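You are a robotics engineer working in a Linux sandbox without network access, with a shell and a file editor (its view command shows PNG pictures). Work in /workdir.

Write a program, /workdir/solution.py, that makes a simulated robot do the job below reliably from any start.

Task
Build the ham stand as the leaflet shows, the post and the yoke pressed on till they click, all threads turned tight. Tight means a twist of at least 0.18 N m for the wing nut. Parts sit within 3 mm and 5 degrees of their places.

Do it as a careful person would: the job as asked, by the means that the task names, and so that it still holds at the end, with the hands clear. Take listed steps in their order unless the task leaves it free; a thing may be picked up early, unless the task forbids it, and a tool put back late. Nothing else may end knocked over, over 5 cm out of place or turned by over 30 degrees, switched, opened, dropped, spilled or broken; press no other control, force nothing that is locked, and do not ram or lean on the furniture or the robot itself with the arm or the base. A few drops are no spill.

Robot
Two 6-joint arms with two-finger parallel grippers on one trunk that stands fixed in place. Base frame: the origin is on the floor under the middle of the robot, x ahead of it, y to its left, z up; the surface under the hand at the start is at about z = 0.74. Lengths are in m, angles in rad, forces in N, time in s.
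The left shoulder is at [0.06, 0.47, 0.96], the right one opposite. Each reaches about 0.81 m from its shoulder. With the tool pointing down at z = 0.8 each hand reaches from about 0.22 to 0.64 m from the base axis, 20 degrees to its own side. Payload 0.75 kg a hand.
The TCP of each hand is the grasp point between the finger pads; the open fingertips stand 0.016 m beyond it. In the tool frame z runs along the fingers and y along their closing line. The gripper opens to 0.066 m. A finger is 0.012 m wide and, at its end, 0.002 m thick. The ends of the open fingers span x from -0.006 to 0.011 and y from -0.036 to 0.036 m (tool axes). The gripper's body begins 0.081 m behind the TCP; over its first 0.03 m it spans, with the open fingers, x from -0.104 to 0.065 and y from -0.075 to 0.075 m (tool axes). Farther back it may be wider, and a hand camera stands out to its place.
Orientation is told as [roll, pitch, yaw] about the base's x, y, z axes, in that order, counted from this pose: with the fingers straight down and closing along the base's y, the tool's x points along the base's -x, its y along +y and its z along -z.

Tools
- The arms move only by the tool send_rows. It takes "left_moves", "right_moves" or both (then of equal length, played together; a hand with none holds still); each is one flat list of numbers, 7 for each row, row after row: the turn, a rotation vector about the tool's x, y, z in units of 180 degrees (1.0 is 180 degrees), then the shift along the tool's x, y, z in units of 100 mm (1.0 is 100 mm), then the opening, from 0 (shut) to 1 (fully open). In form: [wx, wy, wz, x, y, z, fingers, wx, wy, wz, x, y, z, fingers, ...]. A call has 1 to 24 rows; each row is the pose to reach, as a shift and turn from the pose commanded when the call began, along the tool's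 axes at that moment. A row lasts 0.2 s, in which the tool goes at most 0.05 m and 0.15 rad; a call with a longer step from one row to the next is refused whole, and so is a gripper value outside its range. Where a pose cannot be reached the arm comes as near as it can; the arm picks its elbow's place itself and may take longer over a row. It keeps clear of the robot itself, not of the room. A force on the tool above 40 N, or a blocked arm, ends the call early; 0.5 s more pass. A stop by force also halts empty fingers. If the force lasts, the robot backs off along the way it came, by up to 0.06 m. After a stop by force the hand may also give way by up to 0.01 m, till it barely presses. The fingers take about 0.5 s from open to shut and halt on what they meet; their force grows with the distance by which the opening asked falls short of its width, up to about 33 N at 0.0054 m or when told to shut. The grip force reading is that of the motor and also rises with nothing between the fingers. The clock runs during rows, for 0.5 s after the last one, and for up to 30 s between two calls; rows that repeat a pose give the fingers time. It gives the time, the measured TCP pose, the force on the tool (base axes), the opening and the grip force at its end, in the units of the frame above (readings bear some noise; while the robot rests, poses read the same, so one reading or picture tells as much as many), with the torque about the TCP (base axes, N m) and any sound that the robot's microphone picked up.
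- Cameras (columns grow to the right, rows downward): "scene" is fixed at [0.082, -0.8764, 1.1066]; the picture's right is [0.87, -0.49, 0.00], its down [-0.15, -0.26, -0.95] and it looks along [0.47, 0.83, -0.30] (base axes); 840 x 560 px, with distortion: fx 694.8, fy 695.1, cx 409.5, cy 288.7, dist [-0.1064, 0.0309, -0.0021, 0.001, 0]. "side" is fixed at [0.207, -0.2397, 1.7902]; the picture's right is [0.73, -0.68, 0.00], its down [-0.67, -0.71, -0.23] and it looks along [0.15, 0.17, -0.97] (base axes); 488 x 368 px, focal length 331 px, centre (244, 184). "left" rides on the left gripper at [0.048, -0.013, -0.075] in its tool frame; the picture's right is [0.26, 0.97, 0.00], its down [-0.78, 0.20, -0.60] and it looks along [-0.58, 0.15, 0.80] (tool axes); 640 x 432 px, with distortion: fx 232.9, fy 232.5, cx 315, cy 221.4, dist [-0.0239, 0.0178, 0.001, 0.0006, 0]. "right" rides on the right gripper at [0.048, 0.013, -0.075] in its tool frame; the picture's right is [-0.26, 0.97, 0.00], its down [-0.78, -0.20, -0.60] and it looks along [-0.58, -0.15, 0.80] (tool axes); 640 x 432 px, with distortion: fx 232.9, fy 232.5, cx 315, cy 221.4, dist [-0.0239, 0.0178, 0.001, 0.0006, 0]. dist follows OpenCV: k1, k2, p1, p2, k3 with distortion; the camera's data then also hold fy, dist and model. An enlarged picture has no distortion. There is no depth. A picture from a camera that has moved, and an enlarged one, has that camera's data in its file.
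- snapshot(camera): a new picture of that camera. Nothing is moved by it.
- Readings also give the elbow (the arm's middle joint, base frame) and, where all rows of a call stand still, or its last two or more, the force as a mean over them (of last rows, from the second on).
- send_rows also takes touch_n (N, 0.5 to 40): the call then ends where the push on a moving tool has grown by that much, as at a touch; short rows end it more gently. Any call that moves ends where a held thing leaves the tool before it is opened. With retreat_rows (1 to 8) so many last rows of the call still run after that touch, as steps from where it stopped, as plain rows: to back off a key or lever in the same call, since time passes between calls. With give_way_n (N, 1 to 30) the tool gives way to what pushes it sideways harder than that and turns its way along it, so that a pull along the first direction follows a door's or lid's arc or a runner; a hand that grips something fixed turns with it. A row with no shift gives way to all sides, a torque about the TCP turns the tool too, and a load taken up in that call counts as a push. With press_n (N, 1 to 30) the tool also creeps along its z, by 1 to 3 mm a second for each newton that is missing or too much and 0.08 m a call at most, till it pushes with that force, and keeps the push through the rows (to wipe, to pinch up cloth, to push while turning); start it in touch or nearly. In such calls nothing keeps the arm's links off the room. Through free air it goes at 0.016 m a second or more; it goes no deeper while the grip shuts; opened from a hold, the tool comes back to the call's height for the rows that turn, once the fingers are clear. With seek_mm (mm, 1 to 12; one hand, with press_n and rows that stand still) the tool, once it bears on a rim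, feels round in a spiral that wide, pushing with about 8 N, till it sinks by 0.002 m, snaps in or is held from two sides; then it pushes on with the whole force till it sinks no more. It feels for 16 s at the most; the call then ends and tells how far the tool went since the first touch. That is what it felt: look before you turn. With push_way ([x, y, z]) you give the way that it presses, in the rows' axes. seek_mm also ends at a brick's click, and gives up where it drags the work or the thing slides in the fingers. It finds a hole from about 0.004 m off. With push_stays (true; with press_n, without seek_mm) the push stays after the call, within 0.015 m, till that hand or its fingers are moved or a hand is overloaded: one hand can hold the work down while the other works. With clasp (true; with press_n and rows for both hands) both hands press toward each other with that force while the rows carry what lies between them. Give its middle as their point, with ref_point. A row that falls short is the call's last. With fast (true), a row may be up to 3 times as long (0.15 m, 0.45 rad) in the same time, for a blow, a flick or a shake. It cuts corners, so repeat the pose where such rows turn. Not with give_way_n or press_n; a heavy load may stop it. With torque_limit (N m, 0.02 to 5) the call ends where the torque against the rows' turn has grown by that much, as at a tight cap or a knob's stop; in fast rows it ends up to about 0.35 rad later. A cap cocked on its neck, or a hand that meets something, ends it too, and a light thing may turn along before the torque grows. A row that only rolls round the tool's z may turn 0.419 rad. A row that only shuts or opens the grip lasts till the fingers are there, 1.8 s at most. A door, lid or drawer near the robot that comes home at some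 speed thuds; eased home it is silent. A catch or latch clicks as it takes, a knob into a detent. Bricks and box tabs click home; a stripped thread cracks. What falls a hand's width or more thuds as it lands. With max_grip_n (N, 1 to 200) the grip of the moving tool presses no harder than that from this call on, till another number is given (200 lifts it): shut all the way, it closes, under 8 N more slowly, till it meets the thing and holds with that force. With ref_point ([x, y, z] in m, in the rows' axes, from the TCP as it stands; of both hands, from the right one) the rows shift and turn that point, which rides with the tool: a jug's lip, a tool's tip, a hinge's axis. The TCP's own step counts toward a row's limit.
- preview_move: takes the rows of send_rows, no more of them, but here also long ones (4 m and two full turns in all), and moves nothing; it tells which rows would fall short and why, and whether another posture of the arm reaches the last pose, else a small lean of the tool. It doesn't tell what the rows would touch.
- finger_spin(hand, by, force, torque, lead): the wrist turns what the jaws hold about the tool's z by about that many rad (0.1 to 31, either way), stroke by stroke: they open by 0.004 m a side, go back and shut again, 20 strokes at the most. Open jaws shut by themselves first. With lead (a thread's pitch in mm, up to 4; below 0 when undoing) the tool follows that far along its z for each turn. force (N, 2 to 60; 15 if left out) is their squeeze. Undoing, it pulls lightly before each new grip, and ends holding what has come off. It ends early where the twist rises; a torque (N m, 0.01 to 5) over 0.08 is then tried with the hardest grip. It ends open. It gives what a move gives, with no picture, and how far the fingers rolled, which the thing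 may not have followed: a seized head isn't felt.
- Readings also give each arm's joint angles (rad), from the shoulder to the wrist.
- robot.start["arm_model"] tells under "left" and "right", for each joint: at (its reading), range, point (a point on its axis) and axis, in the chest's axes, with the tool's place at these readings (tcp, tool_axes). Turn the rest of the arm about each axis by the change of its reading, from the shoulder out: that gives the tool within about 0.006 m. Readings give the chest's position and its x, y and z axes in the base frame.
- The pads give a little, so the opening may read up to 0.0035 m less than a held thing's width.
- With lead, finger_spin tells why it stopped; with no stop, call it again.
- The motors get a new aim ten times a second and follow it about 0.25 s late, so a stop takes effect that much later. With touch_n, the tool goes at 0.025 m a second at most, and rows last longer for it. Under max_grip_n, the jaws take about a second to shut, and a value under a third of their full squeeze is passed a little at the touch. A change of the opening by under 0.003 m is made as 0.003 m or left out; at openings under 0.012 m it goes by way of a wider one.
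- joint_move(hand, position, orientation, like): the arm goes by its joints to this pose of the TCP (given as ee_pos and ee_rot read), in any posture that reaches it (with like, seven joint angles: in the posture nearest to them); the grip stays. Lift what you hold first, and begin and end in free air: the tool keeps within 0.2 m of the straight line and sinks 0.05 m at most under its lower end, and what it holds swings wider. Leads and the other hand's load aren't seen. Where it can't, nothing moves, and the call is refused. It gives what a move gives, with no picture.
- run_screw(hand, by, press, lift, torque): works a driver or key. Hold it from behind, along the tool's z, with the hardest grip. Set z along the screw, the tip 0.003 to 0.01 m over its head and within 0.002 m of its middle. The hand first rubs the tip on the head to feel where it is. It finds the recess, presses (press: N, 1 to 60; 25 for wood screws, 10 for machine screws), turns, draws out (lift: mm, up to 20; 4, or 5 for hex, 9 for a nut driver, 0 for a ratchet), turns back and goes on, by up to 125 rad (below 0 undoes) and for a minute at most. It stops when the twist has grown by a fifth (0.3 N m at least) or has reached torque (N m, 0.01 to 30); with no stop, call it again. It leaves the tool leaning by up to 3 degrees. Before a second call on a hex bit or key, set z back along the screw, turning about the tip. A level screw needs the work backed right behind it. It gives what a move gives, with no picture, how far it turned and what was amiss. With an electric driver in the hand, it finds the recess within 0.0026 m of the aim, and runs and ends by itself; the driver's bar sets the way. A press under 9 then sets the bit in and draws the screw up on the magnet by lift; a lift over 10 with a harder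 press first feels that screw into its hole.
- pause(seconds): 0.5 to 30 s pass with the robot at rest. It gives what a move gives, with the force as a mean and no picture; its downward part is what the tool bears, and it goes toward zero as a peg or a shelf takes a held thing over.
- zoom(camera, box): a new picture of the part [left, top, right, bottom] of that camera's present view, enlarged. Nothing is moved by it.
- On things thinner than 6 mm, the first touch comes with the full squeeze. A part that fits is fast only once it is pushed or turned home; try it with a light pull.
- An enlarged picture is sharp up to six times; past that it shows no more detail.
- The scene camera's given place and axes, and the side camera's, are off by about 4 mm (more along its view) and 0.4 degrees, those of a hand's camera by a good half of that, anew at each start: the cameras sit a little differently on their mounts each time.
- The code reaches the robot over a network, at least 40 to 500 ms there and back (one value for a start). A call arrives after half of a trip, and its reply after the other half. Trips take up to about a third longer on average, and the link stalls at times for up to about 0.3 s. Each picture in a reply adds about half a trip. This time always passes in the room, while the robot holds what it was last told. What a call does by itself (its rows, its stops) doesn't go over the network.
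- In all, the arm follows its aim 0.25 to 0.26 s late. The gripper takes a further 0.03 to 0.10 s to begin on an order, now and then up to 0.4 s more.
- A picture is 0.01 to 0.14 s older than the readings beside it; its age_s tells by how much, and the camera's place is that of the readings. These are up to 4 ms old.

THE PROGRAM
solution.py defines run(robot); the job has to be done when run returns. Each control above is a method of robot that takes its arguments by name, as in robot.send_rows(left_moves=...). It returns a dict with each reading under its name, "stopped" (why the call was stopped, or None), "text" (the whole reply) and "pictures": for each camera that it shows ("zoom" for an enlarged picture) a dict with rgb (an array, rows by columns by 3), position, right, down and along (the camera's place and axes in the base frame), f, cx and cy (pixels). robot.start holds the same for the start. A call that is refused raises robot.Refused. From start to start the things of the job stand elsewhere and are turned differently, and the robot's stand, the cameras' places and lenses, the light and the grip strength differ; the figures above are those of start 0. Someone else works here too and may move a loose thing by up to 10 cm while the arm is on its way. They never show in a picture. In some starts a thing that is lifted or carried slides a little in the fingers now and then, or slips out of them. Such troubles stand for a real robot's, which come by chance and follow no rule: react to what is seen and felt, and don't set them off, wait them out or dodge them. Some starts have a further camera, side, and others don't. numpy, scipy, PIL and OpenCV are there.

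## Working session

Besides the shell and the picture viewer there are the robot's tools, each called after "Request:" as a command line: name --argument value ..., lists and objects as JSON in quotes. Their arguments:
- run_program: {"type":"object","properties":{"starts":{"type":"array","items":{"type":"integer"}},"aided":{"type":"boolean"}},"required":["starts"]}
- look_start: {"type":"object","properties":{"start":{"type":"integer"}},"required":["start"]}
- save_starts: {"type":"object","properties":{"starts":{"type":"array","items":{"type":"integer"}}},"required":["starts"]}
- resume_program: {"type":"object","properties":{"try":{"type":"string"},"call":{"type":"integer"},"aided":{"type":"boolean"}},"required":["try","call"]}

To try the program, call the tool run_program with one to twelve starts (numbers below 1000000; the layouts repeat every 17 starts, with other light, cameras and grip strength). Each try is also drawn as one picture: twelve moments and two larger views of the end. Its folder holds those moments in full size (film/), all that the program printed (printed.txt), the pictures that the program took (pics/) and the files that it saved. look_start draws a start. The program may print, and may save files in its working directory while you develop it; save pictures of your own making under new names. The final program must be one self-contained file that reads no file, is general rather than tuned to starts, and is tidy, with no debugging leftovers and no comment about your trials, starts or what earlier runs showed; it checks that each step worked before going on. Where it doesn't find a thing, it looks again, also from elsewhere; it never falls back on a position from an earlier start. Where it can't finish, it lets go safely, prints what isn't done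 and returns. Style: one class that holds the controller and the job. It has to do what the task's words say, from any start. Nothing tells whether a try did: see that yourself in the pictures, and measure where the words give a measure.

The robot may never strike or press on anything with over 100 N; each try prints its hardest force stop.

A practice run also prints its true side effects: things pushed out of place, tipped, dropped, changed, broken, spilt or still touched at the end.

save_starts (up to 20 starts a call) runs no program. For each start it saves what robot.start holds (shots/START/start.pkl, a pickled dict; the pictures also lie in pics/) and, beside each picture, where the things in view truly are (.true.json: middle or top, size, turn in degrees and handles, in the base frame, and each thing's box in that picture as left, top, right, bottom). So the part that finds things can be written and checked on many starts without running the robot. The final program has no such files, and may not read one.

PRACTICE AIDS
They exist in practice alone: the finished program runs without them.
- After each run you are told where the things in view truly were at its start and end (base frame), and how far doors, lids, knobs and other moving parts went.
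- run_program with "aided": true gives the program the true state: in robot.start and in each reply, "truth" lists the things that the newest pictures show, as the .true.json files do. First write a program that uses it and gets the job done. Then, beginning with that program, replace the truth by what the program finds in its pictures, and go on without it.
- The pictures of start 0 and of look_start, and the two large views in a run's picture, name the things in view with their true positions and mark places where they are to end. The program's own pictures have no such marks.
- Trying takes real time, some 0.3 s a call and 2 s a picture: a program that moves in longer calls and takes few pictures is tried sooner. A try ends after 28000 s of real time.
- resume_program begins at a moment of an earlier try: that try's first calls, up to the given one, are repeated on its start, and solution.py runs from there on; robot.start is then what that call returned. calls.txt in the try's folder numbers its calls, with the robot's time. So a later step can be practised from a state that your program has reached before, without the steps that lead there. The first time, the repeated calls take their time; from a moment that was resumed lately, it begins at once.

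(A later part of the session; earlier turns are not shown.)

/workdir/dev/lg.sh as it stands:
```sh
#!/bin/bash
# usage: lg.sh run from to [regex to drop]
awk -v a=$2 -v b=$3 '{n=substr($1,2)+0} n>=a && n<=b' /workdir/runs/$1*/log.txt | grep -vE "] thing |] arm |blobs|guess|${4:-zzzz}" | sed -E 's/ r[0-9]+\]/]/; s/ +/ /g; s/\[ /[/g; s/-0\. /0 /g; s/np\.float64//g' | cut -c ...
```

```bash
cd /workdir; cat src/c_state.py src/d_motion.py
```

```text
# ---------------------------------------------------------------- the controller

SEEN, PROVEN, SURE = 0.42, 0.55, 0.7
FINEST = 0.33 * MM
APPROACH, LIFT = 0.055, 0.03
WANDER = np.array([1.5, 1.5, 2, 3, 3, 3]) * 1e-3
ON_SUPPORT = spread((1, 1, 0.001), (0.001, 0.001, 1.5))
IN_HAND = spread((1, 0.2, 1), (0.6, 2, 0.6))
ANY_WAY = spread(1, 2)
COARSE, FINE = spread((1.5, 1.5, 1), 2), spread((0.5, 0.5, 1), 0.8)

# Poses of the left hand, mirrored for the right: place, turn towards the middle, lean ahead and lean aside.
AT_REST = (0.3, 0.42, 1.03, 0, 0, 0)
VIEWS = [(0.27, 0.36, 1.04, 0, 0.2, 0), (0.27, 0.1, 1.04, 0.2, 0.2, 0), (0.45, 0.1, 1.03, 0.2, 0.25, 0),
         (0.48, 0.38, 1.03, 0, 0.25, 0)]
MORE_VIEWS = [(0.27, 0.23, 1.06, 0, 0.3, 0), (0.38, 0.22, 1.06, 0, 0.2, 0), (0.28, 0.0, 1.04, 0.4, 0.3, 0),
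              (0.5, 0.24, 1.05, 0, 0.35, 0), (0.36, 0.5, 1.05, 0, 0.2, 0), (0.52, 0.46, 1.02, 1.3, 0.3, 0)]


class HamStand:
    """The robot's picture of the scene, its moves and the job."""

    def __init__(self, robot):
        self.robot = robot
        self.nodes, self.P, self.cameras = [], np.zeros((0, 0)), {}
        self.arms = [self.add_arm(name) for name in SIDES]
        for name in ('side', 'scene'):
            if name in robot.start['pictures']:
                self.add_camera(name, None, spread((3, 3, 6), 0.35))
        self.things = [self.add_thing(kind) for kind in [*SHAPES, 'nut']]
        self.board = self.things[0]
        self.unknown = np.ones(VOXELS.shape[:3], bool)

    # ------------------------------------------------------------ a tree of frames under one Kalman filter

    def add_node(self, name, parent, T, deviations, **more):
        first = len(self.P)
        self.P = np.pad(self.P, (0, len(deviations)))
        self.P[first:, first:] = np.diag(np.square(deviations))
        node = Bag(name=name, parent=parent, T=T, at=slice(first, len(self.P)), basis=np.eye(6), errors=None, **more)
        self.nodes.append(node)
        return node

    def add_arm(self, name):
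        """An arm's errors are, for each joint, an offset, a sag under torque and a part that wanders with posture."""
        shoulder = shift(np.add(self.robot.start['chest position'], (0.06, 0.47 * SIDES[name], 0)))
        base = self.add_node(name + ' shoulder', None, shoulder, spread(2, 0.3))
        deviations = np.r_[np.radians([1.2, 1.2, 1.2, 3.5, 1.2, 3.5]), np.radians([0, 0.15, 0.3, 0.4, 0.4, 0]), WANDER]
        arm = self.add_node(name, base, np.eye(4), deviations, shoulder=shoulder, held=None, leg=None, command=None,
                            opening=1.0, gap=self.robot.start[name + '_finger_gap'])
        arm.errors, arm.q = np.zeros(18), self.joints_in(self.robot.start, arm)
        arm.tool = self.add_node(name + ' tool', arm, np.eye(4), spread(1.5, 0.5))
        self.refresh(arm)
        arm.camera = self.add_camera(name, arm, spread(2.2, 0.25))
        return arm

    def add_camera(self, name, arm, deviations):
        lens = view_of(self.robot.start['pictures'][name])
        T = inv(arm.shoulder @ tool_of(arm.q)) @ lens.T if arm else lens.T
        self.cameras[name] = self.add_node(name, arm.tool if arm else None, T, deviations, lens=lens, arm=arm)
        return self.cameras[name]

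    def add_thing(self, kind):
        return self.add_node(kind, None, np.eye(4), ANY_WAY, model=edge_model(*SHAPES[kind]), found=False, seat=None,
                             sought=False, slack=ON_SUPPORT, doubts=np.zeros((2, 1000)))

    @staticmethod
    def joints_in(reply, arm):
        mirror = -SIDES[arm.name]
        return np.delete(reply[arm.name + '_joint angles'], 2) * [mirror, 1, 1, mirror, 1, mirror]

    @staticmethod
    def load_of(arm):
        return PARTS[arm.held.name].mass if arm.held else 0.0

    def refresh(self, arm):
        torque = mechanics(arm.q, self.load_of(arm))[1]
        weights = np.c_[np.eye(6), np.diag(torque), np.eye(6)]
        arm.slip = weights @ arm.errors
        arm.T = tool_of(arm.q + arm.slip)
        arm.basis = np.kron(np.eye(2), arm.T[:3, :3].T) @ mechanics(arm.q + arm.slip)[0] @ weights

    def sense(self, arm, q):
        """Takes in new joint readings; the wandering errors are the less certain the farther the joints went."""
        moved = abs(q - arm.q)
        kept, wander = np.exp(-moved.sum() / 1.5), np.arange(arm.at.stop - 6, arm.at.stop)
        arm.errors[12:] *= kept
        self.P[wander] *= kept
        self.P[:, wander] *= kept
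        self.P[wander, wander] += (1 - kept ** 2) * WANDER ** 2 + 0.2 * np.minimum(moved, 0.0015) ** 2
        arm.q = q
        self.refresh(arm)

    def note(self, reply):
        self.reply = reply
        for arm in self.arms:
            arm.gap = reply[arm.name + '_finger_gap']
            self.sense(arm, self.joints_in(reply, arm))
        return reply

    def pose(self, node):
        return self.pose(node.parent) @ node.T if node.parent else node.T

    def sensitivity(self, node, viewer, point):
        """How a point of a node moves, as another node sees it, with the filter's state."""
        A = np.zeros((6, len(self.P)))
        for link, sign in ((node, 1), (viewer, -1)):
            while link:
                A[:, link.at] += sign * carry_over(self.pose(link), point) @ link.basis
                link = link.parent
        return A

    def update(self, A, fit):
        """Takes in a fit; as the filter is linear, no single one may shrink the uncertainty more than tenfold."""
        PA = self.P @ A.T
        gain = PA @ inv(np.eye(6) + 1.01 * fit.information @ A @ PA)
        change = gain @ fit.pull
        self.P -= gain @ fit.information @ PA.T
        self.P = (self.P + self.P.T) / 2
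        for node in self.nodes:
            if node.errors is None:
                node.T = node.T @ nudge(np.eye(4), change[node.at])
            else:
                node.errors += change[node.at]
                self.refresh(node)

    def loosen(self, thing, deviations):
        """Grants that a thing may have moved about its middle; the deviations are in the axes of what bears it."""
        A = inv(carry_over(thing.T, apply(thing.T, thing.model.centre))) * deviations
        self.P[thing.at, thing.at] += A @ A.T

    def put(self, thing, parent, T, slack, amount):
        """Notes that a thing now is at T, on the table, on another thing or in a hand, and which ways it can move."""
        thing.parent, thing.T = parent, inv(self.pose(parent)) @ T if parent else T
        thing.found, thing.slack = True, slack
        self.P[thing.at], self.P[:, thing.at] = 0, 0
        self.loosen(thing, amount * slack + spread(0.1, 0.1))

    # ------------------------------------------------------------ looking

    def take(self, camera, points=None):
        """A whole picture, or an enlarged one around some points."""
        if points is None:
            picture = self.robot.snapshot(camera=camera.name)['pictures'][camera.name]
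        else:
            lens = camera.lens
            lens.T = self.pose(camera)
            pixels, depth = project(lens, points)
            pixels, least = pixels.clip(0, lens.size), max(1 / 6, lens.f * FINEST / max(np.median(depth), 0.05))
            size = lens.size * min(1, max(least, *(np.ptp(pixels, axis=0) * 1.15 + 24) / lens.size))
            corner = np.clip((pixels.min(0) + pixels.max(0) - size) / 2, 0, lens.size - size)
            part = [int(v) for v in (*corner, *(corner + size))]
            picture = self.robot.zoom(camera=camera.name, box=part)['pictures']['zoom']
        view = view_of(picture)
        view.camera, view.T, view.colours = camera, self.pose(camera), None
        return view

    def corners(self, *things):
        return np.concatenate([apply(self.pose(thing), thing.model.corners) for thing in things])

    def screens(self, view, but=None):
        """What may stand in the way of a view, each as body, pose and margin."""
        screens = [(thing.model, self.pose(thing), -0.3 * MM) for thing in self.things if thing.found and thing is not but]
        for arm in self.arms:
            T, own = self.pose(arm.tool), view.camera is arm.camera
            screens.append((body_of(finger_solids(arm.gap)), T, (0.8 if own else 4) * MM))
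            if not own:
                forearm = self.pose(arm.parent) @ joint_frames(arm.q + arm.slip)[2]
                screens += [(PALM_BODY, T, 8 * MM), (FOREARM_BODY, forearm, 10 * MM)]
        return screens

    def measure(self, view, thing):
        """Fits a thing where it is expected, or else near by. Gives the score, or None if it is out of sight."""
        T, screens = self.pose(thing), self.screens(view, thing)
        A = self.sensitivity(thing, view.camera, T[:3, 3])
        covariance = A @ self.P @ A.T + np.diag(spread(0.05, 0.05) ** 2)
        fit = fit_edges(view, thing.model, T, covariance, screens)
        if fit and fit.score < SURE:
            axes = (T @ inv(thing.T))[:3, :3]
            moves = carry_over(frame(apply(T, thing.model.centre), axes), T[:3, 3]) * 5 * thing.slack
            moved = fit_edges(view, thing.model, T, covariance + moves @ moves.T, screens)
            if moved and moved.score > max(SEEN + 0.05, fit.score + 0.08) and moved.count > 0.7 * fit.count:
                self.loosen(thing, 5 * thing.slack)
                fit = moved
        if fit and fit.score > SEEN:
            self.update(A, fit)
            view.T = self.pose(view.camera)
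        return fit and fit.score

    def measure_fingers(self, arm):
        """Finds how the camera sits on the hand from the outline of the open fingers."""
        blades = edge_model(finger_solids(arm.gap)[::3])
        blades.crease[:] = False
        for _ in range(2):
            view = self.take(arm.camera, apply(self.pose(arm.tool), box((-8, 25), (-45, 45), (-20, 20)) * MM))
            T = self.pose(arm.tool)
            A = self.sensitivity(arm.tool, arm.camera, T[:3, 3])
            fit = fit_edges(view, blades, T, A @ self.P @ A.T, [])
            if fit and fit.score > SEEN:
                self.update(A, fit)

    def blobs_like(self, view, thing):
        """Unexplained patches of a thing's colour and size, each with the best resting poses for its outline."""
        view.colours = view.colours or colours_of(view)
        known, hands = np.ones(view.size[::-1], bool), np.zeros(view.size[::-1], bool)
        for body, T, margin in self.screens(view, thing):
            if body is not self.board.model:
                covered = cv2.dilate(silhouette(view, body, T), np.ones((5, 5))) > 0
                known, hands = known & ~covered, hands | covered & (margin > 0)
        part, board = PARTS[thing.name], np.zeros_like(known)
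        if self.board.found and thing is not self.board:
            board = cv2.dilate(silhouette(view, self.board.model, self.pose(self.board)), np.ones((3, 3))) > 0
        mask = known & np.where(board, view.colours[part.colour] & (part.colour != 'wood'),
                                view.colours['plain' if part.colour == 'plain' else 'wood'])
        count, labels, stats, centres = cv2.connectedComponentsWithStats(
            cv2.morphologyEx(np.uint8(mask), cv2.MORPH_OPEN, np.ones((3, 3))))
        blobs, clear = [], np.pad((view.colours['table'] | board) & known | ~known & ~hands, 6)
        for k in range(1, count):
            blob = labels == k
            level = BOARD_TOP if board[blob].mean() > 0.7 else TABLE
            place = point_at(view, centres[k], level + 0.012)
            share = stats[k, cv2.CC_STAT_AREA] * (project(view, place)[1] / view.f / MM) ** 2 / part.area
            if 0.2 < place[0] < 0.8 and abs(place[1]) < 0.62 and 0.2 < share < 3:
                away = cv2.distanceTransform(np.pad(np.uint8(~blob), 6, constant_values=1), cv2.DIST_L2, 3)
                if clear[(away > 2) & (away < 6)].mean() > (0.4 if thing is self.board else 0.7):
                    rests = [(raised(T, level), period) for T, period in part.rests]
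                    blobs.append(outline_matches(view, thing.model, rests, place, blob, known))
        return sorted((matches for matches in blobs if matches[0][0] > 0.6), key=lambda matches: -matches[0][0])

    def search(self, view, thing):
        """Seeks a missing thing in a whole picture and checks the likely places in enlarged ones."""
        for matches in self.blobs_like(view, thing)[:3]:
            guesses = []
            for rating, T in matches:
                if rating > matches[0][0] - 0.2 and all(norm(offset(T, other)[3:]) > 0.3 for other in guesses):
                    guesses.append(T)
            near = self.take(view.camera, apply(guesses[0], thing.model.corners))
            fits = [(self.try_guess(near, thing, T), T) for T in guesses[:8]]
            fit, T = max(fits, key=lambda pair: pair[0].score if pair[0] else 0)
            if fit and fit.score > PROVEN:
                on_board = apply(T, thing.model.corners)[:, 2].min() > TABLE + 0.012
                self.put(thing, self.board if on_board else None, T, ON_SUPPORT, 20)
                self.update(self.sensitivity(thing, view.camera, T[:3, 3]), fit)
                view.T = near.T = self.pose(view.camera)
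                self.measure(near, thing)
                return True
        return False

    def try_guess(self, view, thing, T):
        """Fits a thing from a resting pose whose outline roughly agrees with the picture."""
        screens = self.screens(view, thing)
        points = edge_points(view, thing.model, T, screens, 5)
        if len(points.J) < 10:
            return None
        A = self.sensitivity(None, view.camera, T[:3, 3])
        J = points.J[:, :6] * (points.depth / view.f / (0.05 * thing.model.radius + 2.5 * MM))[:, None]
        prior = inv(A @ self.P @ A.T + np.diag((20 * ON_SUPPORT + spread(0.3, 0.2)) ** 2)) + J.T @ J / len(J)
        return fit_edges(view, thing.model, T, inv(prior), screens)

    def review(self, camera):
        """Takes a whole picture: checks the known things, seeks the missing ones and notes where the table is free."""
        view = self.take(camera)
        scores = [(thing, self.measure(view, thing)) for thing in self.things if thing.found]
        for thing in self.things:
            if not thing.found and (self.board.found or thing is self.board):
                self.search(view, thing)
        view.T = self.pose(camera)
        free = np.uint8((view.colours or colours_of(view))['table'])
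        for thing in self.things:
            if thing.found and camera.arm:
                free |= cv2.dilate(silhouette(view, thing.model, self.pose(thing)), np.ones((5, 5)))
        pixels, depth = project(view, VOXELS)
        inside = in_picture(view, pixels, depth)
        self.unknown[inside] &= free[tuple(np.rint(pixels[inside]).astype(int).T[::-1])] == 0
        return scores

    # ------------------------------------------------------------ moving

    def joints_at(self, arm, T):
        """The joint readings at which the tool truly is at T."""
        return joints_for(inv(self.pose(arm.parent)) @ T @ inv(arm.tool.T)) - arm.slip

    def lead(self, arm, q, way=0):
        """How far the command must lie ahead of joints that are to move a given way (-1, 0 or 1) to q."""
        torque = mechanics(q, self.load_of(arm))[1]
        return way * (STICTION + STICTION_UNDER_LOAD * abs(torque)) - SAG * torque

    def anchor(self, arm):
        """Makes the commanded pose known by commanding, in free air, the pose that the arm is in."""
        command = arm.q + self.lead(arm, arm.q)
        T = arm.shoulder @ tool_of(command)
        self.note(self.robot.joint_move(hand=arm.name, position=T[:3, 3].tolist(),
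                                        orientation=Rotation.from_matrix((T @ DOWN)[:3, :3]).as_euler('xyz').tolist()))
        arm.command = command

    def send(self, tracks, **options):
        """Plays joint commands, given for each arm as rows of six angles and an opening. Gives why it stopped early."""
        dense = [[np.r_[arm.command, arm.opening]] for arm, _ in tracks]
        for goals in zip(*(rows for _, rows in tracks)):
            count = 1
            for rows, goal in zip(dense, goals):
                T = tool_of(np.linspace(rows[-1], goal, 7)[:, :6])
                steps = inv(T[:-1]) @ T[1:]
                turns = Rotation.from_matrix(steps[:, :3, :3]).magnitude()
                pace = 6 * max(norm(steps[:, :3, 3], axis=1).max() / 0.042, turns.max() / 0.125)
                count = max(count, int(pace / (3 if np.array_equal(rows[-1][:5], goal[:5]) else 1)) + 1)
            for rows, goal in zip(dense, goals):
                rows.extend(np.linspace(rows[-1], goal, count + 1)[1:])
        for first in range(1, len(dense[0]), 24):
            moves = {}
            for (arm, _), rows in zip(tracks, dense):
                rows = np.array(rows[first:first + 24])
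                steps = inv(tool_of(arm.command)) @ tool_of(rows[:, :6])
                turns = Rotation.from_matrix(steps[:, :3, :3]).as_rotvec() / np.pi
                moves[arm.name + '_moves'] = np.c_[turns, 10 * steps[:, :3, 3], rows[:, 6].clip(0, 1)].ravel().tolist()
                arm.command, arm.opening = rows[-1, :6], rows[-1, 6]
            if self.note(self.robot.send_rows(**moves, **options))['stopped']:
                for arm, _ in tracks:
                    arm.command = None
                return self.reply['stopped']
        return None

    def follow(self, *paths, opening=None):
        """Leads arms through joint readings, ahead of sag and friction, and then relaxes them so they don't creep."""
        tracks = []
        for arm, path in paths:
            commands, q, way = [], arm.q, 0
            for goal in path:
                way = np.where(abs(goal - q) > 0.0004, np.sign(goal - q), way)
                commands += [] if commands else [q + self.lead(arm, q, way)]
                commands.append(goal + self.lead(arm, goal, way))
                q = goal
            commands += [commands[-1]] * 3 + [q + self.lead(arm, q)]
            tracks.append((arm, np.c_[commands, np.full(len(commands), arm.opening if opening is None else opening)]))
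        stopped = self.send(tracks)
        if stopped:
            raise RuntimeError(f'a move was stopped: {stopped}')

    def travel(self, arm, T, gap=None):
        """A move through free air that keeps clear of all things."""
        self.follow((arm, self.way_to(arm, T, max(arm.gap, gap or 0))), opening=gap and gap / FULL_OPENING)

    def line(self, arm, T, step=0.015):
        here = self.pose(arm.tool)
        path = self.joints_at(arm, between(here, T, int(norm(offset(here, T)[:3]) / step) + 1))
        if np.isnan(path).any():
            raise RuntimeError(f'the {arm.name} arm falls short')
        return path

    def glide(self, arm, T, step=0.015):
        self.follow((arm, self.line(arm, T, step)))

    def trim(self, arm, T, point, tolerances):
        """A short, exact move of a point, if it is worth it. As each joint that moves adds scatter, big ones may stay."""
        here, J = self.pose(arm.tool), mechanics(arm.q + arm.slip)[0]
        weigh = carry_over(shift(here[:3, 3]), point) / tolerances[:, None]
        J, error = weigh @ J, weigh @ offset(here, T)
        best, least = None, error @ error - 2
        for chosen in itertools.product((0, 1), repeat=3):
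            A = J * (*chosen, 1, 1, 1)
            step = np.linalg.solve(A.T @ A + np.eye(6) / 0.1 ** 2, A.T @ error)
            cost = norm(error - A @ step) ** 2 + norm(A * SCATTER) ** 2 / 2
            if cost < least:
                best, least = step, cost
        if best is not None:
            count = int(norm(offset(here, T)[:3]) / 0.003) + 1
            self.follow((arm, np.linspace(arm.q, arm.q + best, count + 1)[1:]))
        return best is not None

    def push(self, arm, T, force, point, step=0.004):
        """Moves straight to a pose and bears down there at a point, by commanding past it as far as the joints yield."""
        path = self.line(arm, T, step)
        J = carry_over(shift(T[:3, 3]), point) @ mechanics(path[-1])[0]
        give = np.linspace(0, force, int(force / 5) + 2)[1:, None] * (J[:3].T @ -UP) / STIFFNESS
        way = np.sign(np.round((path[-1] - arm.q) / 0.002)).astype(int)
        rows = [q + self.lead(arm, q, way) for q in path]
        rows += list(rows[-1] + give[[*range(len(give)), -1, -1]])
        if self.send([(arm, np.c_[rows, np.full(len(rows), arm.opening)])]):
            raise RuntimeError('a push was stopped')

    def relax(self, arm):
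        self.send([(arm, [np.r_[arm.q + self.lead(arm, arm.q), arm.opening]] * 2)])

    def set_fingers(self, arm, gap):
        self.send([(arm, [np.r_[arm.command, gap / FULL_OPENING]] * 3)])
```

```bash
cd /workdir; cat src/e_plan.py
```

```text
    # ------------------------------------------------------------ planning

    def room(self, *but, solids=None):
        """Height maps of what the hands must keep off ('hard') and had better keep off ('soft').

        Other things are only known as what no picture showed to be table, so just their lower part is taken as certain.
        """
        levels = np.cumprod(self.unknown, 2).sum(2).repeat(2, 0).repeat(2, 1)
        nearest = ndimage.minimum_filter1d((levels == 0).argmax(0) + 1000 * (levels > 0).all(0), 121)
        brink = np.arange(MAP_SIZE[0])[:, None] < nearest
        others = np.where(brink, TABLE, np.r_[TABLE, LEVELS[1:], 1.05][levels]).astype(np.float32)
        if solids is None:
            solids = [V for thing in self.things if thing.found and thing not in but and not self.holder(thing)
                      for V in solids_at(thing.model, self.pose(thing))]
        heights = heights_of(*solids)
        return Bag(hard=grown(np.maximum(heights, others.clip(max=TABLE + 0.04)), 3 * MM),
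                   soft=grown(np.maximum(heights, others), 10 * MM), heights=heights, taken=np.uint8(levels > 0))

    def holder(self, thing):
        return next((arm for arm in self.arms if arm.held is thing), None)

    def crowding(self, arm, T, gaps, room, margin=0.0, carried=None):
        """For poses of the tool: nought if the arm is well clear, one if it is close to something, else infinite."""
        forearm = self.pose(arm.parent) @ joint_frames(np.nan_to_num(self.joints_at(arm, T) + arm.slip))[2]
        points = [apply(T, hand_points(np.broadcast_to(gaps, len(T)))) - HAND_MARGIN[:, None] * UP,
                  apply(forearm, FOREARM_SKIN) - 0.015 * UP]
        at_trunk = points[0][..., 0].min(1) < 0.14
        points = np.concatenate(points + ([] if carried is None else [apply(T, carried)]), 1)
        cells, height = cells_of(points), points[..., 2] - margin
        return np.where((height < room.hard[cells]).any(1) | at_trunk, np.inf, (height < room.soft[cells]).any(1))

    def effort(self, arm, T, lift):
        """How awkward it is to reach tool poses, to back away from them and to lift from them."""
        ways = (T, backed(T, APPROACH), raised(T, lift))
        q = [self.joints_at(arm, way) for way in ways]
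        twisted = np.max([abs(other - q[0]).max(-1) for other in q[1:]], 0) > 1
        return sum(strain(joints) for joints in q) / 2 + 0.5 * tilt(T) ** 2 + np.where(twisted, np.inf, 0)

    def closeness(self, arm, T, gaps, room):
        """The crowding at grasps and on the way to them."""
        cost = self.crowding(arm, T, gaps, room)
        for back in (0.02, APPROACH):
            free = np.flatnonzero(cost < np.inf)
            if len(free):
                cost[free] = np.maximum(cost[free], self.crowding(arm, backed(T[free], back), gaps[free], room))
        return cost

    def stops_for(self, thing, room, rests, keep_off=0):
        """Poses in which a part can be put down on free table or on the board."""
        board, poses = self.pose(self.board), []
        holes = heights_of(apply(board, box((70, 155), (-25, 25), (0,)) * MM)) > TABLE + MM
        on_board = (room.heights > BOARD_TOP - 0.003) & (room.heights < BOARD_TOP + 0.003)
        free_board = grown(np.uint8(~on_board | holes), 8 * MM) == 0
        free_table = grown(np.uint8((room.heights > TABLE + MM) | room.taken), 12 * MM) == 0
        places = np.array(list(itertools.product(np.arange(0.28, 0.7, 0.02), np.arange(-0.5, 0.5, 0.02), [0])))
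        off_table, off_board = np.broadcast_to(keep_off, (2, *MAP_SIZE))
        for rest, period in rests:
            for yaw in np.radians(np.arange(0, period, 15)):
                T = turn(Z, yaw + np.arctan2(board[1, 0], board[0, 0])) @ rest
                T[:2, 3] -= apply(T, thing.model.centre)[:2]
                cells = cells_of(apply(T, PARTS[thing.name].skin[::3]) + places[:, None])
                for free, level in ((free_table & (off_table == 0), TABLE), (free_board & (off_board == 0), board[2, 3])):
                    poses += list(shift(places[free[cells].all(1)] + level * UP) @ T)
        return np.reshape(poses, (-1, 4, 4))[np.random.default_rng(0).permutation(len(poses))[:1200]]

    def seated_poses(self, seat, carrier):
        """The poses at a seat that differ in more than the part's symmetry: a nut may start at any angle."""
        return carrier @ seat.T @ (ALL_ROUND[:12] if seat.kind == 'nut' else UPRIGHT[None])

    def route(self, thing, goals, goal_costs, seat=None, but=()):
        """The first leg of the best way to bring a part to one of some poses, with up to two stops. None if there is none."""
        part, room = PARTS[thing.name], self.room(thing, *but)
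        grasps, start = part.grasps, self.pose(thing)
        stops = self.stops_for(thing, room, part.rests + part.stands) if seat else goals[:0]
        poses = np.concatenate([start[None], goals, stops])
        at_goal = (np.arange(len(poses)) > 0) & (np.arange(len(poses)) <= len(goals))
        holds = part.symmetries[:, None] @ grasps.T
        n, s, g = self.holds_above_ground(thing, poses, holds, at_goal & bool(seat))
        extra = grasps.cost / 2 + np.where(at_goal[:, None] & bool(seat), grasps.seating, 0)
        lift = LIFT + (seat.depth * at_goal[n] if seat else 0 * n)
        cost = np.full((len(poses), len(holds), 2, len(grasps.T)), np.inf, np.float32)
        for a, arm in enumerate(self.arms):
            cost[n, s, a, g] = self.effort(arm, poses[n] @ holds[s, g], lift[:, None]) + extra[n, g] + thing.doubts[a, g] / 2
        checked, holder = np.zeros(len(poses), bool), self.holder(thing)
        if holder:
            cost[0], checked[0] = np.inf, True
            cost[(0, holder.leg.symmetry, *holder.leg.index)] = 0
        best = cost.min(1)
        stay = 1.5 + norm(poses[:, :2, 3] - start[:2, 3], axis=1) + 4 * (abs(poses[:, 2, 3] - start[2, 3]) > 0.1)
        stay[at_goal] = goal_costs
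        while True:
            ahead, layers = np.where(at_goal, stay, np.inf), []
            for _ in range(3):
                onward = (best + ahead[:, None, None]).min(0)
                layers.append((ahead, onward))
                ahead = np.where(at_goal, stay, (best + onward).min((1, 2)) + stay)
            if ahead[0] == np.inf:
                return None
            legs, here = [], 0
            for ahead, onward in layers[::-1]:
                if not at_goal[here]:
                    a, g = np.unravel_index((best[here] + onward).argmin(), onward.shape)
                    here = (best[:, a, g] + ahead).argmin()
                    legs.append((a, g, here))
            fresh = [n for n in (0, *(leg[2] for leg in legs)) if not checked[n]]
            if not fresh:
                break
            for n, (a, arm) in itertools.product(fresh, enumerate(self.arms)):
                s, g = np.nonzero(cost[n, :, a] < np.inf)
                if len(s):
                    cost[n, s, a, g] += self.closeness(arm, poses[n] @ holds[s, g], grasps.opening[g], room)
            best[fresh], checked[fresh] = cost[fresh].min(1), True
        a, g, there = legs[0]
        first, second = (cost[n, :, a, g].argmin() for n in (0, there))
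        return Bag(arm=self.arms[a], index=(a, g), symmetry=first, hold=holds[first, g], width=grasps.width[g],
                   opening=grasps.opening[g], goal=poses[there] @ holds[second, g] @ inv(holds[first, g]),
                   last=at_goal[there], legs=len(legs))

    @staticmethod
    def holds_above_ground(thing, poses, holds, seated):
        """The indices of pose, symmetry and grasp at which the hand points down and clears what the part rests on."""
        rows, kinds = np.unique(poses[:, 2, :3].round(3) + 0.0, axis=0, return_inverse=True)
        points = hand_points(PARTS[thing.name].grasps.opening)
        down, clear = [], []
        for up in rows:
            ups = up @ holds[..., :3, :3]
            lowest = ((ups[:, :, None] * points).sum(-1) - HAND_MARGIN).min(-1) + holds[..., :3, 3] @ up
            down.append(ups[..., 2] < -0.15)
            clear.append(lowest > (thing.model.corners @ up).min())
        return np.nonzero(np.array(down)[kinds] & (np.array(clear)[kinds] | seated[:, None, None]))

    def way_to(self, arm, T, gap):
        """Joint readings that lead from where the arm is to a pose, as low as is safe."""
        room, here = self.room(), self.pose(arm.tool)
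        carried = apply(arm.held.T, PARTS[arm.held.name].skin) if arm.held else None
        ends, ways = [], []
        for end in (here, T):
            inward = (self.pose(arm.parent) - end)[:3, 3] * [1, 1, 0]
            steps = [h * UP + pull * inward for h in (0, 0.03, 0.07, 0.12, 0.18, 0.26) for pull in (0, 0.15, 0.35)
                     if h or not pull]
            lines = self.joints_at(arm, shift(np.array(steps)[:, None] * np.linspace(0, 1, 5)[:, None]) @ end)
            ends.append([line for line in lines if strain(line[-1]) < np.inf and abs(np.diff(line, axis=0)).max() < 0.5
                         and (np.ptp(line, axis=0).max() == 0 or self.passage(arm, line[2:], gap, room, 0, carried) < np.inf)])
        for up, down in itertools.product(*ends):
            path = np.r_[up[1:], down[::-1]]
            ways.append((norm(np.diff(tool_of(np.r_[up[:1], path])[:, :3, 3], axis=0), axis=1).sum(), path, up, down))
        best, best_cost = None, np.inf
        for length, path, up, down in sorted(ways, key=lambda way: way[0]):
            if length < best_cost:
                across = np.linspace(up[-1], down[-1], int(abs(up[-1] - down[-1]).max() / 0.05) + 3)
                margin = 0.02 * np.sin(np.linspace(0, np.pi, len(across)))[:, None] ** 0.5 * min(1, len(across) / 8)
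                cost = length + 0.4 * self.passage(arm, across, gap, room, margin, carried)
                if cost < best_cost:
                    best, best_cost = path, cost
        if best is None:
            raise RuntimeError(f'the {arm.name} arm finds no free way')
        return best[np.r_[abs(np.diff(best, axis=0)).max(1) > 1e-6, True]]

    def passage(self, arm, path, gap, room, margin, carried):
        T = self.pose(arm.parent) @ tool_of(path + arm.slip) @ arm.tool.T
        return self.crowding(arm, T, gap, room, margin, carried).max()

    def seat_effort(self, boards):
        """How awkward all the steps would be with the board at some poses."""
        board, total = self.pose(self.board), 0
        places, solids = {'board': board}, solids_at(self.board.model, board)
        moves = (boards @ inv(board))[:, None]
        for seat in SEATS:
            part, grasps = PARTS[seat.kind], PARTS[seat.kind].grasps
            poses = self.seated_poses(seat, places[seat.carrier])
            T = (poses[::3, None, None] @ part.symmetries[::1 + len(part.symmetries) // 20, None] @ grasps.T)
            g = np.broadcast_to(np.arange(len(grasps.T)), T.shape[:3])
            T, g = T[grasps.seating[g] < np.inf], g[grasps.seating[g] < np.inf]
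            heights = heights_of(*solids)
            points = apply(T, hand_points(grasps.opening[g])) - HAND_MARGIN[:, None] * UP
            hard, soft = ((points[..., 2] < grown(heights, m)[cells_of(points)]).any(1) for m in (3 * MM, 10 * MM))
            cost = (grasps.cost[g] + grasps.seating[g] + soft)[~hard]
            efforts = [(self.effort(arm, moves @ T[~hard], LIFT + seat.depth) + cost).min(1) for arm in self.arms]
            total = total + np.min(efforts, 0)
            places[seat.kind] = poses[0]
            solids += solids_at(next(thing for thing in self.things if thing.name == seat.kind).model, poses[0])
        return total

    def handles_for(self, path, room=None):
        """Arms and holds for sliding the board along a path, with their effort."""
        choices = []
        left_first = apply(path[0], PIN * MM)[1] > apply(path[0], MORTISE * MM)[1]
        for arm, handle in zip(self.arms if left_first else self.arms[::-1], HANDLES):
            T = path[[0, len(path) // 2, -1], None] @ handle.T
            pull = (T[-1] - T[0])[:, :3, 3]
            across = (pull * T[0, :, :3, X]).sum(1) ** 2 / ((pull ** 2).sum(1) + 1e-4)
            cost = self.effort(arm, T, 0.01).max(0) + handle.cost + across * (handle is HANDLES[0])
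            free = np.flatnonzero(cost < np.inf)
            if room and len(free):
                cost[free] += self.closeness(arm, T[0, free], handle.opening[free], room)
            g = cost.argmin()
            choices.append(Bag(arm=arm, hold=handle.T[g], opening=handle.opening[g], width=handle.width[g], cost=cost[g]))
        return choices

    def sweep(self, goal, room):
        """The board's path to a pose, the area it covers, the parts in its way and whether anything else is."""
        board = self.pose(self.board)
        path = np.r_[board[None], between(board, goal, 8)]
        prints = [apply(T, self.board.model.solids[0]) for T in path]
        now, area = (np.uint8(heights_of(*solids) > TABLE + MM) for solids in (prints[:1], prints))
        blocked = (grown(area, 8 * MM) & room.taken & (grown(now, 10 * MM) == 0)).sum() > 12
        area = grown(area, 14 * MM)
        in_way = [thing for thing in self.things[1:] if thing.found and thing.parent is None
                  and area[cells_of(apply(self.pose(thing), PARTS[thing.name].skin))].any()]
        return Bag(path=path, area=area, in_way=in_way, blocked=blocked)

    def work_place(self):
        """The sweep that brings all steps within easy reach, or None if the board had best stay."""
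        board, room = self.pose(self.board), self.room()
        goals = []
        for x, y, yaw in itertools.product(np.arange(0.32, 0.55, 0.02), np.arange(-0.28, 0.29, 0.02), range(-24, 25, 8)):
            T = turn(Z, np.radians(yaw)) @ board
            goals.append(shift(np.r_[[x, y] - apply(T, MORTISE * MM)[:2], 0]) @ T)
        goals = np.array([T for T in goals if norm((T - board)[:3, 3]) < 0.32])
        costs = (2 * self.seat_effort(goals) + 6 * norm((goals - board)[:, :3, 3], axis=1)
                 + 2 * norm((goals - board)[:, :2, 0], axis=1) ** 2)
        best, least = None, 2 * self.seat_effort(board[None])[0] - 4
        for goal, cost in sorted(zip(goals, costs), key=lambda pair: pair[1]):
            if cost >= least:
                break
            sweep = self.sweep(goal, room)
            cost += 1.2 * len(sweep.in_way)
            if cost < least and not sweep.blocked:
                whole, rest = (sum(handle.cost for handle in self.handles_for(sweep.path[k:])) / 2 for k in (0, 4))
                if cost + min(whole, rest + 2) < least:
                    best, least = sweep, cost + min(whole, rest + 2)
        return best
```

```bash
cd /workdir; cat src/f_handle.py src/g_job.py
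```

```text
    # ------------------------------------------------------------ handling

    def station(self, arm, x, y, z, yaw, lean, roll):
        side = SIDES[arm.name]
        return shift((x, side * y, z)) @ turn(Z, -side * yaw) @ turn(Y, -lean) @ turn(X, side * roll) @ DOWN

    def retire(self, *arms):
        for arm in arms:
            T = self.station(arm, *AT_REST)
            if norm(offset(self.pose(arm.tool), T)[:3]) > 0.03:
                self.travel(arm, T, FULL_OPENING)

    def look(self, camera, *things, around=None):
        """Measures things in one picture, enlarged around some points or around the first thing."""
        view = self.take(camera, self.corners(things[0]) if around is None else around)
        return [self.measure(view, thing) for thing in things]

    def confirm(self, arm, thing, around=None, least=SEEN):
        """Measures a thing from the hand; one that doesn't show there counts as lost."""
        if (self.look(arm.camera, thing, around=around)[0] or 0) < least:
            thing.found = False
            raise RuntimeError(f'the {thing.name} is not where it was')

    def reach(self, thing, leg):
        """Brings the open fingers to a hold on a thing, steering by the hand's camera."""
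        arm, hold = leg.arm, leg.hold
        least, thing.sought = SEEN if thing.sought else SURE, False

        def around():
            return apply(self.pose(thing) @ hold, box(*[(-60, 60)] * 3) * MM) if thing is self.board else None

        for _ in range(2):
            target = self.pose(thing) @ hold
            self.travel(arm, backed(target, APPROACH), leg.opening)
            self.confirm(arm, thing, around(), least)
            if norm(offset(target, self.pose(thing) @ hold) / spread(15, 12)) < 1:
                break
        arm.leg = leg
        self.glide(arm, backed(self.pose(thing) @ hold, 0.02))
        self.confirm(arm, thing, around())
        self.glide(arm, backed(self.pose(thing) @ hold, 0.001), 0.005)
        for _ in range(2):
            self.look(arm.camera, thing, around=around())
            target = self.pose(thing) @ hold
            if not self.trim(arm, target, target[:3, 3], COARSE):
                break

    def grip(self, arm):
        self.set_fingers(arm, 0)
        return -5 * MM < arm.gap - arm.leg.width < 2 * MM

    def let_go(self, arm):
        self.relax(arm)
        self.set_fingers(arm, arm.leg.opening)
        arm.held = None
        self.refresh(arm)

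    def back_off(self, arm):
        arm.leg = None
        self.glide(arm, backed(self.pose(arm.tool), APPROACH))

    def pick(self, thing, leg):
        """Takes a part and lifts it."""
        arm = leg.arm
        if arm.held is thing:
            return
        self.retire(*(other for other in self.arms if other is not arm))
        self.reach(thing, leg)
        if not self.grip(arm):
            thing.doubts[leg.index] += 2
            self.loosen(thing, 3 * ON_SUPPORT)
            raise RuntimeError(f'the fingers missed the {thing.name}')
        tool = self.pose(arm.tool)
        error = offset(np.eye(4), inv(tool) @ self.pose(thing) @ leg.hold) * [1, 0, 1, 0, 1, 0]
        self.put(thing, arm.tool, tool @ nudge(np.eye(4), error) @ inv(leg.hold), IN_HAND, 1)
        arm.held = thing
        self.glide(arm, raised(tool, LIFT))
        self.check_hold(arm)

    def check_hold(self, arm):
        if arm.gap < arm.leg.width - 5 * MM:
            raise RuntimeError(f'the {arm.held.name} slipped out')
        self.look(arm.camera, arm.held)

    def set_down(self, thing, leg):
        """Puts the held part down on the table or on the board."""
        arm = leg.arm
        support = self.board if apply(leg.goal, thing.model.corners)[:, 2].min() > TABLE + 0.012 else None
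        self.travel(arm, raised(leg.goal, LIFT) @ inv(thing.T))
        self.check_hold(arm)
        view = self.take(arm.camera)
        for other in self.things:
            if other.found and other is not thing:
                self.measure(view, other)
        self.glide(arm, raised(leg.goal, 0.008) @ inv(thing.T))
        self.glide(arm, raised(leg.goal, -0.003) @ inv(thing.T), 0.003)
        error = offset(leg.goal, self.pose(thing)) * [1, 1, 0, 0, 0, 1]
        self.let_go(arm)
        self.put(thing, support, nudge(leg.goal, error), ON_SUPPORT, 3)
        self.back_off(arm)
        self.confirm(arm, thing)

    def carrier_of(self, seat):
        return next(thing for thing in self.things if thing.name == seat.carrier)

    def off_seat(self, thing, seat, goal):
        """How a part lies off its goal, in the carrier's axes."""
        return offset(goal, inv(self.pose(self.carrier_of(seat))) @ self.pose(thing))

    def doubt(self, thing, carrier, point):
        """How uncertain a point of a part is against its carrier, sideways."""
        A = self.sensitivity(thing, carrier, point)[:2]
        return np.sqrt(np.trace(A @ self.P @ A.T))

    def study(self, arm, seat):
        """Measures the held part against what it goes on."""
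        thing, carrier = arm.held, self.carrier_of(seat)
        place = self.pose(carrier) @ seat.T
        around = np.r_[self.corners(thing), apply(place, box(*[(-45, 45)] * 2, (-10, 20)) * MM)]
        near = [other for other in self.things if other.seat and other is not carrier]
        self.look(arm.camera, carrier, thing, *near, around=around)

    def insert(self, thing, seat, leg):
        """Slides the held part onto its seat and lets go."""
        arm, carrier = leg.arm, self.carrier_of(seat)
        goal = inv(self.pose(carrier)) @ leg.goal

        def over(height, aside=0):
            return self.pose(carrier) @ shift(height * UP + aside) @ goal @ inv(thing.T)

        def move_to(height, aside):
            T = over(height, aside)
            return self.trim(arm, T, apply(T @ thing.T, thing.model.corners[:, 2].min() * UP), FINE)

        self.travel(arm, over(seat.depth + LIFT, seat.sideways))
        self.check_hold(arm)
        self.measure(self.take(arm.camera), self.board)
        self.study(arm, seat)
        self.glide(arm, over(seat.depth + 0.006, seat.sideways), 0.008)
        for attempt in range(6):
            aside = min(attempt // 2, 1) * 0.0012 * np.array([np.cos(2.4 * attempt), np.sin(2.4 * attempt), 0])
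            for _ in range(2):
                self.study(arm, seat)
                if not move_to(seat.depth + 0.003, aside):
                    break
            move_to(seat.depth - 0.006, aside)
            self.study(arm, seat)
            if self.off_seat(thing, seat, goal)[Z] < seat.depth - 0.003:
                break
            move_to(seat.depth + 0.004, 0)
        else:
            raise RuntimeError(f'the {thing.name} does not go on')
        for force in (3, 10, 18):
            self.push(arm, over(0), force, apply(self.pose(carrier), goal[:3, 3]))
            self.relax(arm)
            self.study(arm, seat)
            if self.off_seat(thing, seat, goal)[Z] < 0.0015:
                break
        T = self.pose(thing)
        self.let_go(arm)
        self.put(thing, carrier, T, ANY_WAY, 1)
        self.back_off(arm)
        self.look(arm.camera, thing, carrier)

    def slide(self, path):
        """Slides the board along a path by those of its handles that are within reach."""
        handles = [handle for handle in self.handles_for(path, self.room(self.board)) if handle.cost < np.inf]
        self.retire(*self.arms)
        for handle in handles:
            self.reach(self.board, handle)
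        for handle in handles:
            if not self.grip(handle.arm):
                raise RuntimeError('the fingers missed the board')
        start = self.pose(self.board)
        moves = between(start, path[-1], int(norm((path[-1] - start)[:3, 3]) / 0.008) + 3) @ inv(start)
        tools = [self.pose(handle.arm.tool) for handle in handles]
        try:
            self.follow(*((handle.arm, self.joints_at(handle.arm, moves @ T)) for handle, T in zip(handles, tools)))
        finally:
            handle, T = max(zip(handles, tools), key=lambda pair: pair[0].arm.gap)
            moved = self.pose(handle.arm.tool) @ inv(T) @ start
            self.put(self.board, None, nudge(start, offset(start, moved) * [1, 1, 0, 0, 0, 1]), ON_SUPPORT, 4)
        for handle in handles:
            self.let_go(handle.arm)
        for handle in handles:
            self.back_off(handle.arm)
            self.confirm(handle.arm, self.board)

    # ------------------------------------------------------------ the job

    def survey(self):
        """Looks the table over with both hands."""
        for arm in self.arms:
            self.anchor(arm)
        self.follow(*((arm, [self.joints_at(arm, self.station(arm, *AT_REST))]) for arm in self.arms))
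        self.search(self.take(self.cameras['scene']), self.board)
        for arm in self.arms:
            for view in VIEWS:
                self.follow((arm, [self.joints_at(arm, self.station(arm, *view))]))
                if view is VIEWS[0]:
                    self.measure_fingers(arm)
                self.review(arm.camera)
            self.retire(arm)
        self.review(self.cameras['scene'])

    def find(self, thing):
        """Looks for a lost thing from one place after another, beginning near where it was."""
        last, thing.sought = self.pose(thing)[:2, 3], True
        if thing is self.board:
            self.retire(*self.arms)
            if self.search(self.take(self.cameras['scene']), thing):
                return
        views = [(arm, self.station(arm, *view)) for arm in self.arms if not arm.held for view in VIEWS + MORE_VIEWS]
        for arm, T in sorted(views, key=lambda view: norm(apply(view[1], (-0.03, 0, 0.28))[:2] - last)):
            if self.crowding(arm, T[None], FULL_OPENING, self.room())[0] < np.inf:
                self.retire(*(other for other in self.arms if other is not arm and not other.held))
                self.travel(arm, T, FULL_OPENING)
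                self.review(arm.camera)
                if thing.found:
                    return
        self.review(self.cameras['scene'])
        if not thing.found:
            raise RuntimeError(f'the {thing.name} is nowhere to be seen')

    def park(self, thing, area):
        """Moves a part off an area of the table, and off the places on the board where hands have to work."""
        board, room = self.pose(self.board), self.room(thing)
        ends = [apply(board, box(span, (-90, 90), (0,)) * MM) for span in ((-135, -55), (150, 200))]
        goals = self.stops_for(thing, room, PARTS[thing.name].rests, [grown(area, 0.01), heights_of(*ends) > TABLE + MM])
        costs = 3 * norm((goals - self.pose(thing))[:, :2, 3], axis=1) + (goals[:, 2, 3] > BOARD_TOP - 0.002)
        leg = self.route(thing, goals, costs)
        if not leg:
            raise RuntimeError(f'the {thing.name} cannot be moved out of the way')
        self.pick(thing, leg)
        self.set_down(thing, leg)

    def bring_board_near(self):
        """Takes one step towards having the board within easy reach. Tells whether any was needed."""
        sweep = stage = self.work_place()
        if not sweep:
            return False
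        pin, wall = (handle.cost < np.inf for handle in self.handles_for(sweep.path))
        if not (pin and wall):
            stage = self.sweep(sweep.path[0] @ shift((0.06 if pin else -0.06, 0, 0)), self.room())
        for thing in [arm.held for arm in self.arms if arm.held and arm.held not in stage.in_way] + stage.in_way:
            self.park(thing, sweep.area | stage.area)
        self.slide(stage.path)
        return True

    def mount(self, seat):
        """Takes one leg of a part's way to its seat."""
        loose = [thing for thing in self.things if thing.name == seat.kind and not thing.seat]
        thing = max(loose, key=lambda thing: bool(self.holder(thing)))
        goals = self.seated_poses(seat, self.pose(self.carrier_of(seat)))
        leg = self.route(thing, goals, 0, seat)
        if not leg:
            raise RuntimeError(f'there is no way to bring the {thing.name} to its place')
        self.pick(thing, leg)
        if leg.last:
            self.insert(thing, seat, leg)
            thing.seat = seat
        else:
            self.set_down(thing, leg)

    def recover(self, trouble):
        """Gets the hands back into free air after a mishap."""
        print('Trying again, as', trouble)
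        for arm in self.arms:
            if arm.command is None:
                self.anchor(arm)
            if arm.held and arm.gap < arm.leg.width - 5 * MM:
                self.put(arm.held, None, self.pose(arm.held), ON_SUPPORT, 1)
                arm.held.found, arm.held = False, None
            if arm.held:
                self.glide(arm, raised(self.pose(arm.tool), LIFT))
            elif arm.leg:
                self.let_go(arm)
                self.back_off(arm)

    def open_seats(self):
        return [seat for seat in SEATS if not any(thing.seat is seat for thing in self.things)]

    def step(self):
        missing = [thing for thing in self.things if not thing.found]
        if missing:
            self.find(missing[0])
        elif len(self.open_seats()) < len(SEATS) or not self.bring_board_near():
            self.mount(self.open_seats()[0])

    def work(self, until=0, patience=3):
        trouble = None
        while len(self.open_seats()) > until and patience:
            try:
                if trouble:
                    self.recover(trouble)
                trouble = None
                self.step()
            except RuntimeError as error:
                trouble, patience = error, patience - 1
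                self.error = error
```

```bash
cd /workdir; dev/lg.sh 018 79 999 "follow| v[0-9]+ " 190; ls runs/018_start5 | grep state
```

```text
[79 132s] > slide [0.57 -0.1 0.77] -> [0.38 -0.12 0.77]
[86 149s] trim [-0.7 0.6 0 0 -0.1 0.2] -> ok
[92 159s] trim [2. 0.7 -0.7 0.2 -0.2 0.1] -> ok
[93 161s] set_fingers left ask 0.0 gap 9.7 F 23.0
[94 162s] set_fingers right ask 0.0 gap 40.5 F 22.8
[98 172s] set_fingers left ask 31.9 gap 31.7 F 0.1
[100 174s] set_fingers right ask 52.5 gap 52.4 F 0.0
[104 180s] > pick ring left g5 legs 1 last 1 goal [0.42 0.11 0.77] lean 0
[111 196s] trim [-0.5 -0.6 -0.4 0.1 -0.1 0. ] -> ok
[112 198s] set_fingers left ask 0.0 gap 40.7 F 23.2
[114 200s] > insert ring lean 0
[118 206s] doubt 0.61
[120 209s] doubt 0.63
[121 211s] trim [-0.6 1.5 -3.5 0.1 0.1 -0.1] -> [0.8 -1.4 2.8 -0.9 -0.5 0.1] [0. 14. -3. 5. 8. 0.]
[122 211s] doubt 0.66
[123 214s] trim [1.2 -1.6 2.8 -0.9 -0.6 0.1] -> [0. -0.2 0.7 -0.6 -0.3 0. ] [0. -2. -4. -1. -1. 0.]
[124 216s] trim [0.1 -0.2 -8.3 -0.6 -0.3 0. ] -> [-1.2 0.8 -2.8 0.2 0.5 0.1] [0. 0. 20. 1. -39. 0.]
[125 216s] doubt 0.72
[125 216s] off_seat [0.4 0.9 19.6 0.4 0.1 -0.1]
[126 218s] push 3 N: left [-0.1 0 0.5 -0.1 0.1 -0.1] F [-0.2, -1.1, 9.0]
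[128 220s] doubt 0.54
[128 220s] off_seat [0.2 0.6 0.9 0.1 -0.2 -0.1]
[130 222s] set_fingers left ask 64.0 gap 64.4 F 0.0
[132 225s] > pick cradle left g5 legs 1 last 1 goal [0.42 0.11 0.78] lean 0
[138 234s] trim [-1.9 0.1 -0.2 -0.1 0.4 0.4] -> ok
[139 236s] set_fingers left ask 0.0 gap 41.6 F 23.1
[141 238s] > insert cradle lean 0
[146 245s] doubt 0.39
[148 248s] doubt 0.38
[148 248s] trim [0. -0.2 -1.6 -0.2 -0.1 0.1] -> ok
[149 251s] trim [0. -0.2 -10.6 -0.2 -0.1 0.1] -> [0. 0.7 -0.3 -0.1 -0.3 0. ] [0. 20. 0. -3. -18. -1.]
[150 251s] doubt 0.36
[150 251s] off_seat [0.6 0.5 9.7 -0.2 0.1 0 ]
[151 253s] push 3 N: left [0.2 0 1. 0 -0.1 0 ] F [-5.5, 5.5, 9.0]
[153 254s] doubt 0.34
[153 254s] off_seat [-0.3 -0.3 0.8 0. 0.1 0 ]
[155 257s] set_fingers left ask 64.0 gap 64.4 F 0.0
[157 260s] > pick post right g56 legs 1 last 1 goal [0.38 -0.12 0.77] lean 30
[165 277s] trim [0.8 0.1 0.2 0. -0.1 0. ] -> ok
[166 279s] set_fingers right ask 0.0 gap 49.5 F 22.9
[168 281s] > insert post lean 60
[173 290s] doubt 0.41
[175 294s] doubt 0.41
[176 296s] trim [0.7 0.3 -1. 0.2 -0.1 -0.1] -> [-0.2 -0.5 0.5 -0.1 -0.3 0.3] [0. 7. 0. 17. 3. -11.]
[177 296s] doubt 0.35
[177 296s] trim [-0.3 -0.8 0.1 -0.1 -0.2 0.3] -> ok
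[178 298s] trim [-0.3 -0.8 -8.9 -0.1 -0.2 0.3] -> [0.4 -1.6 -0.3 -0.2 -0.1 0.1] [2. 26. 0. 26. 9. -38.]
[179 298s] doubt 1.77
[179 298s] off_seat [-0.3 -0.6 13.7 0 -0.8 -0.2]
[180 301s] push 3 N: left [0.4 0 2.3 0.5 0. -0.1] F [-1.3, 1.4, 5.0]
[182 302s] doubt 0.63
[182 302s] off_seat [-0.6 -0.3 2.4 -0.2 0.5 -0.1]
[183 304s] push 10 N: left [0.7 0.9 0.6 -0.3 -0.5 -0.2] F [-7.9, -5.5, 16.5]
[185 305s] doubt 1.77
[185 305s] off_seat [-0.5 -0.1 0.7 0. -0.1 -0.8]
[187 308s] set_fingers right ask 66.0 gap 66.1 F 0.2
[189 310s] SAVED 
state079.pkl
state104.pkl
state114.pkl
state132.pkl
state141.pkl
state157.pkl
state168.pkl
state189.pkl
```

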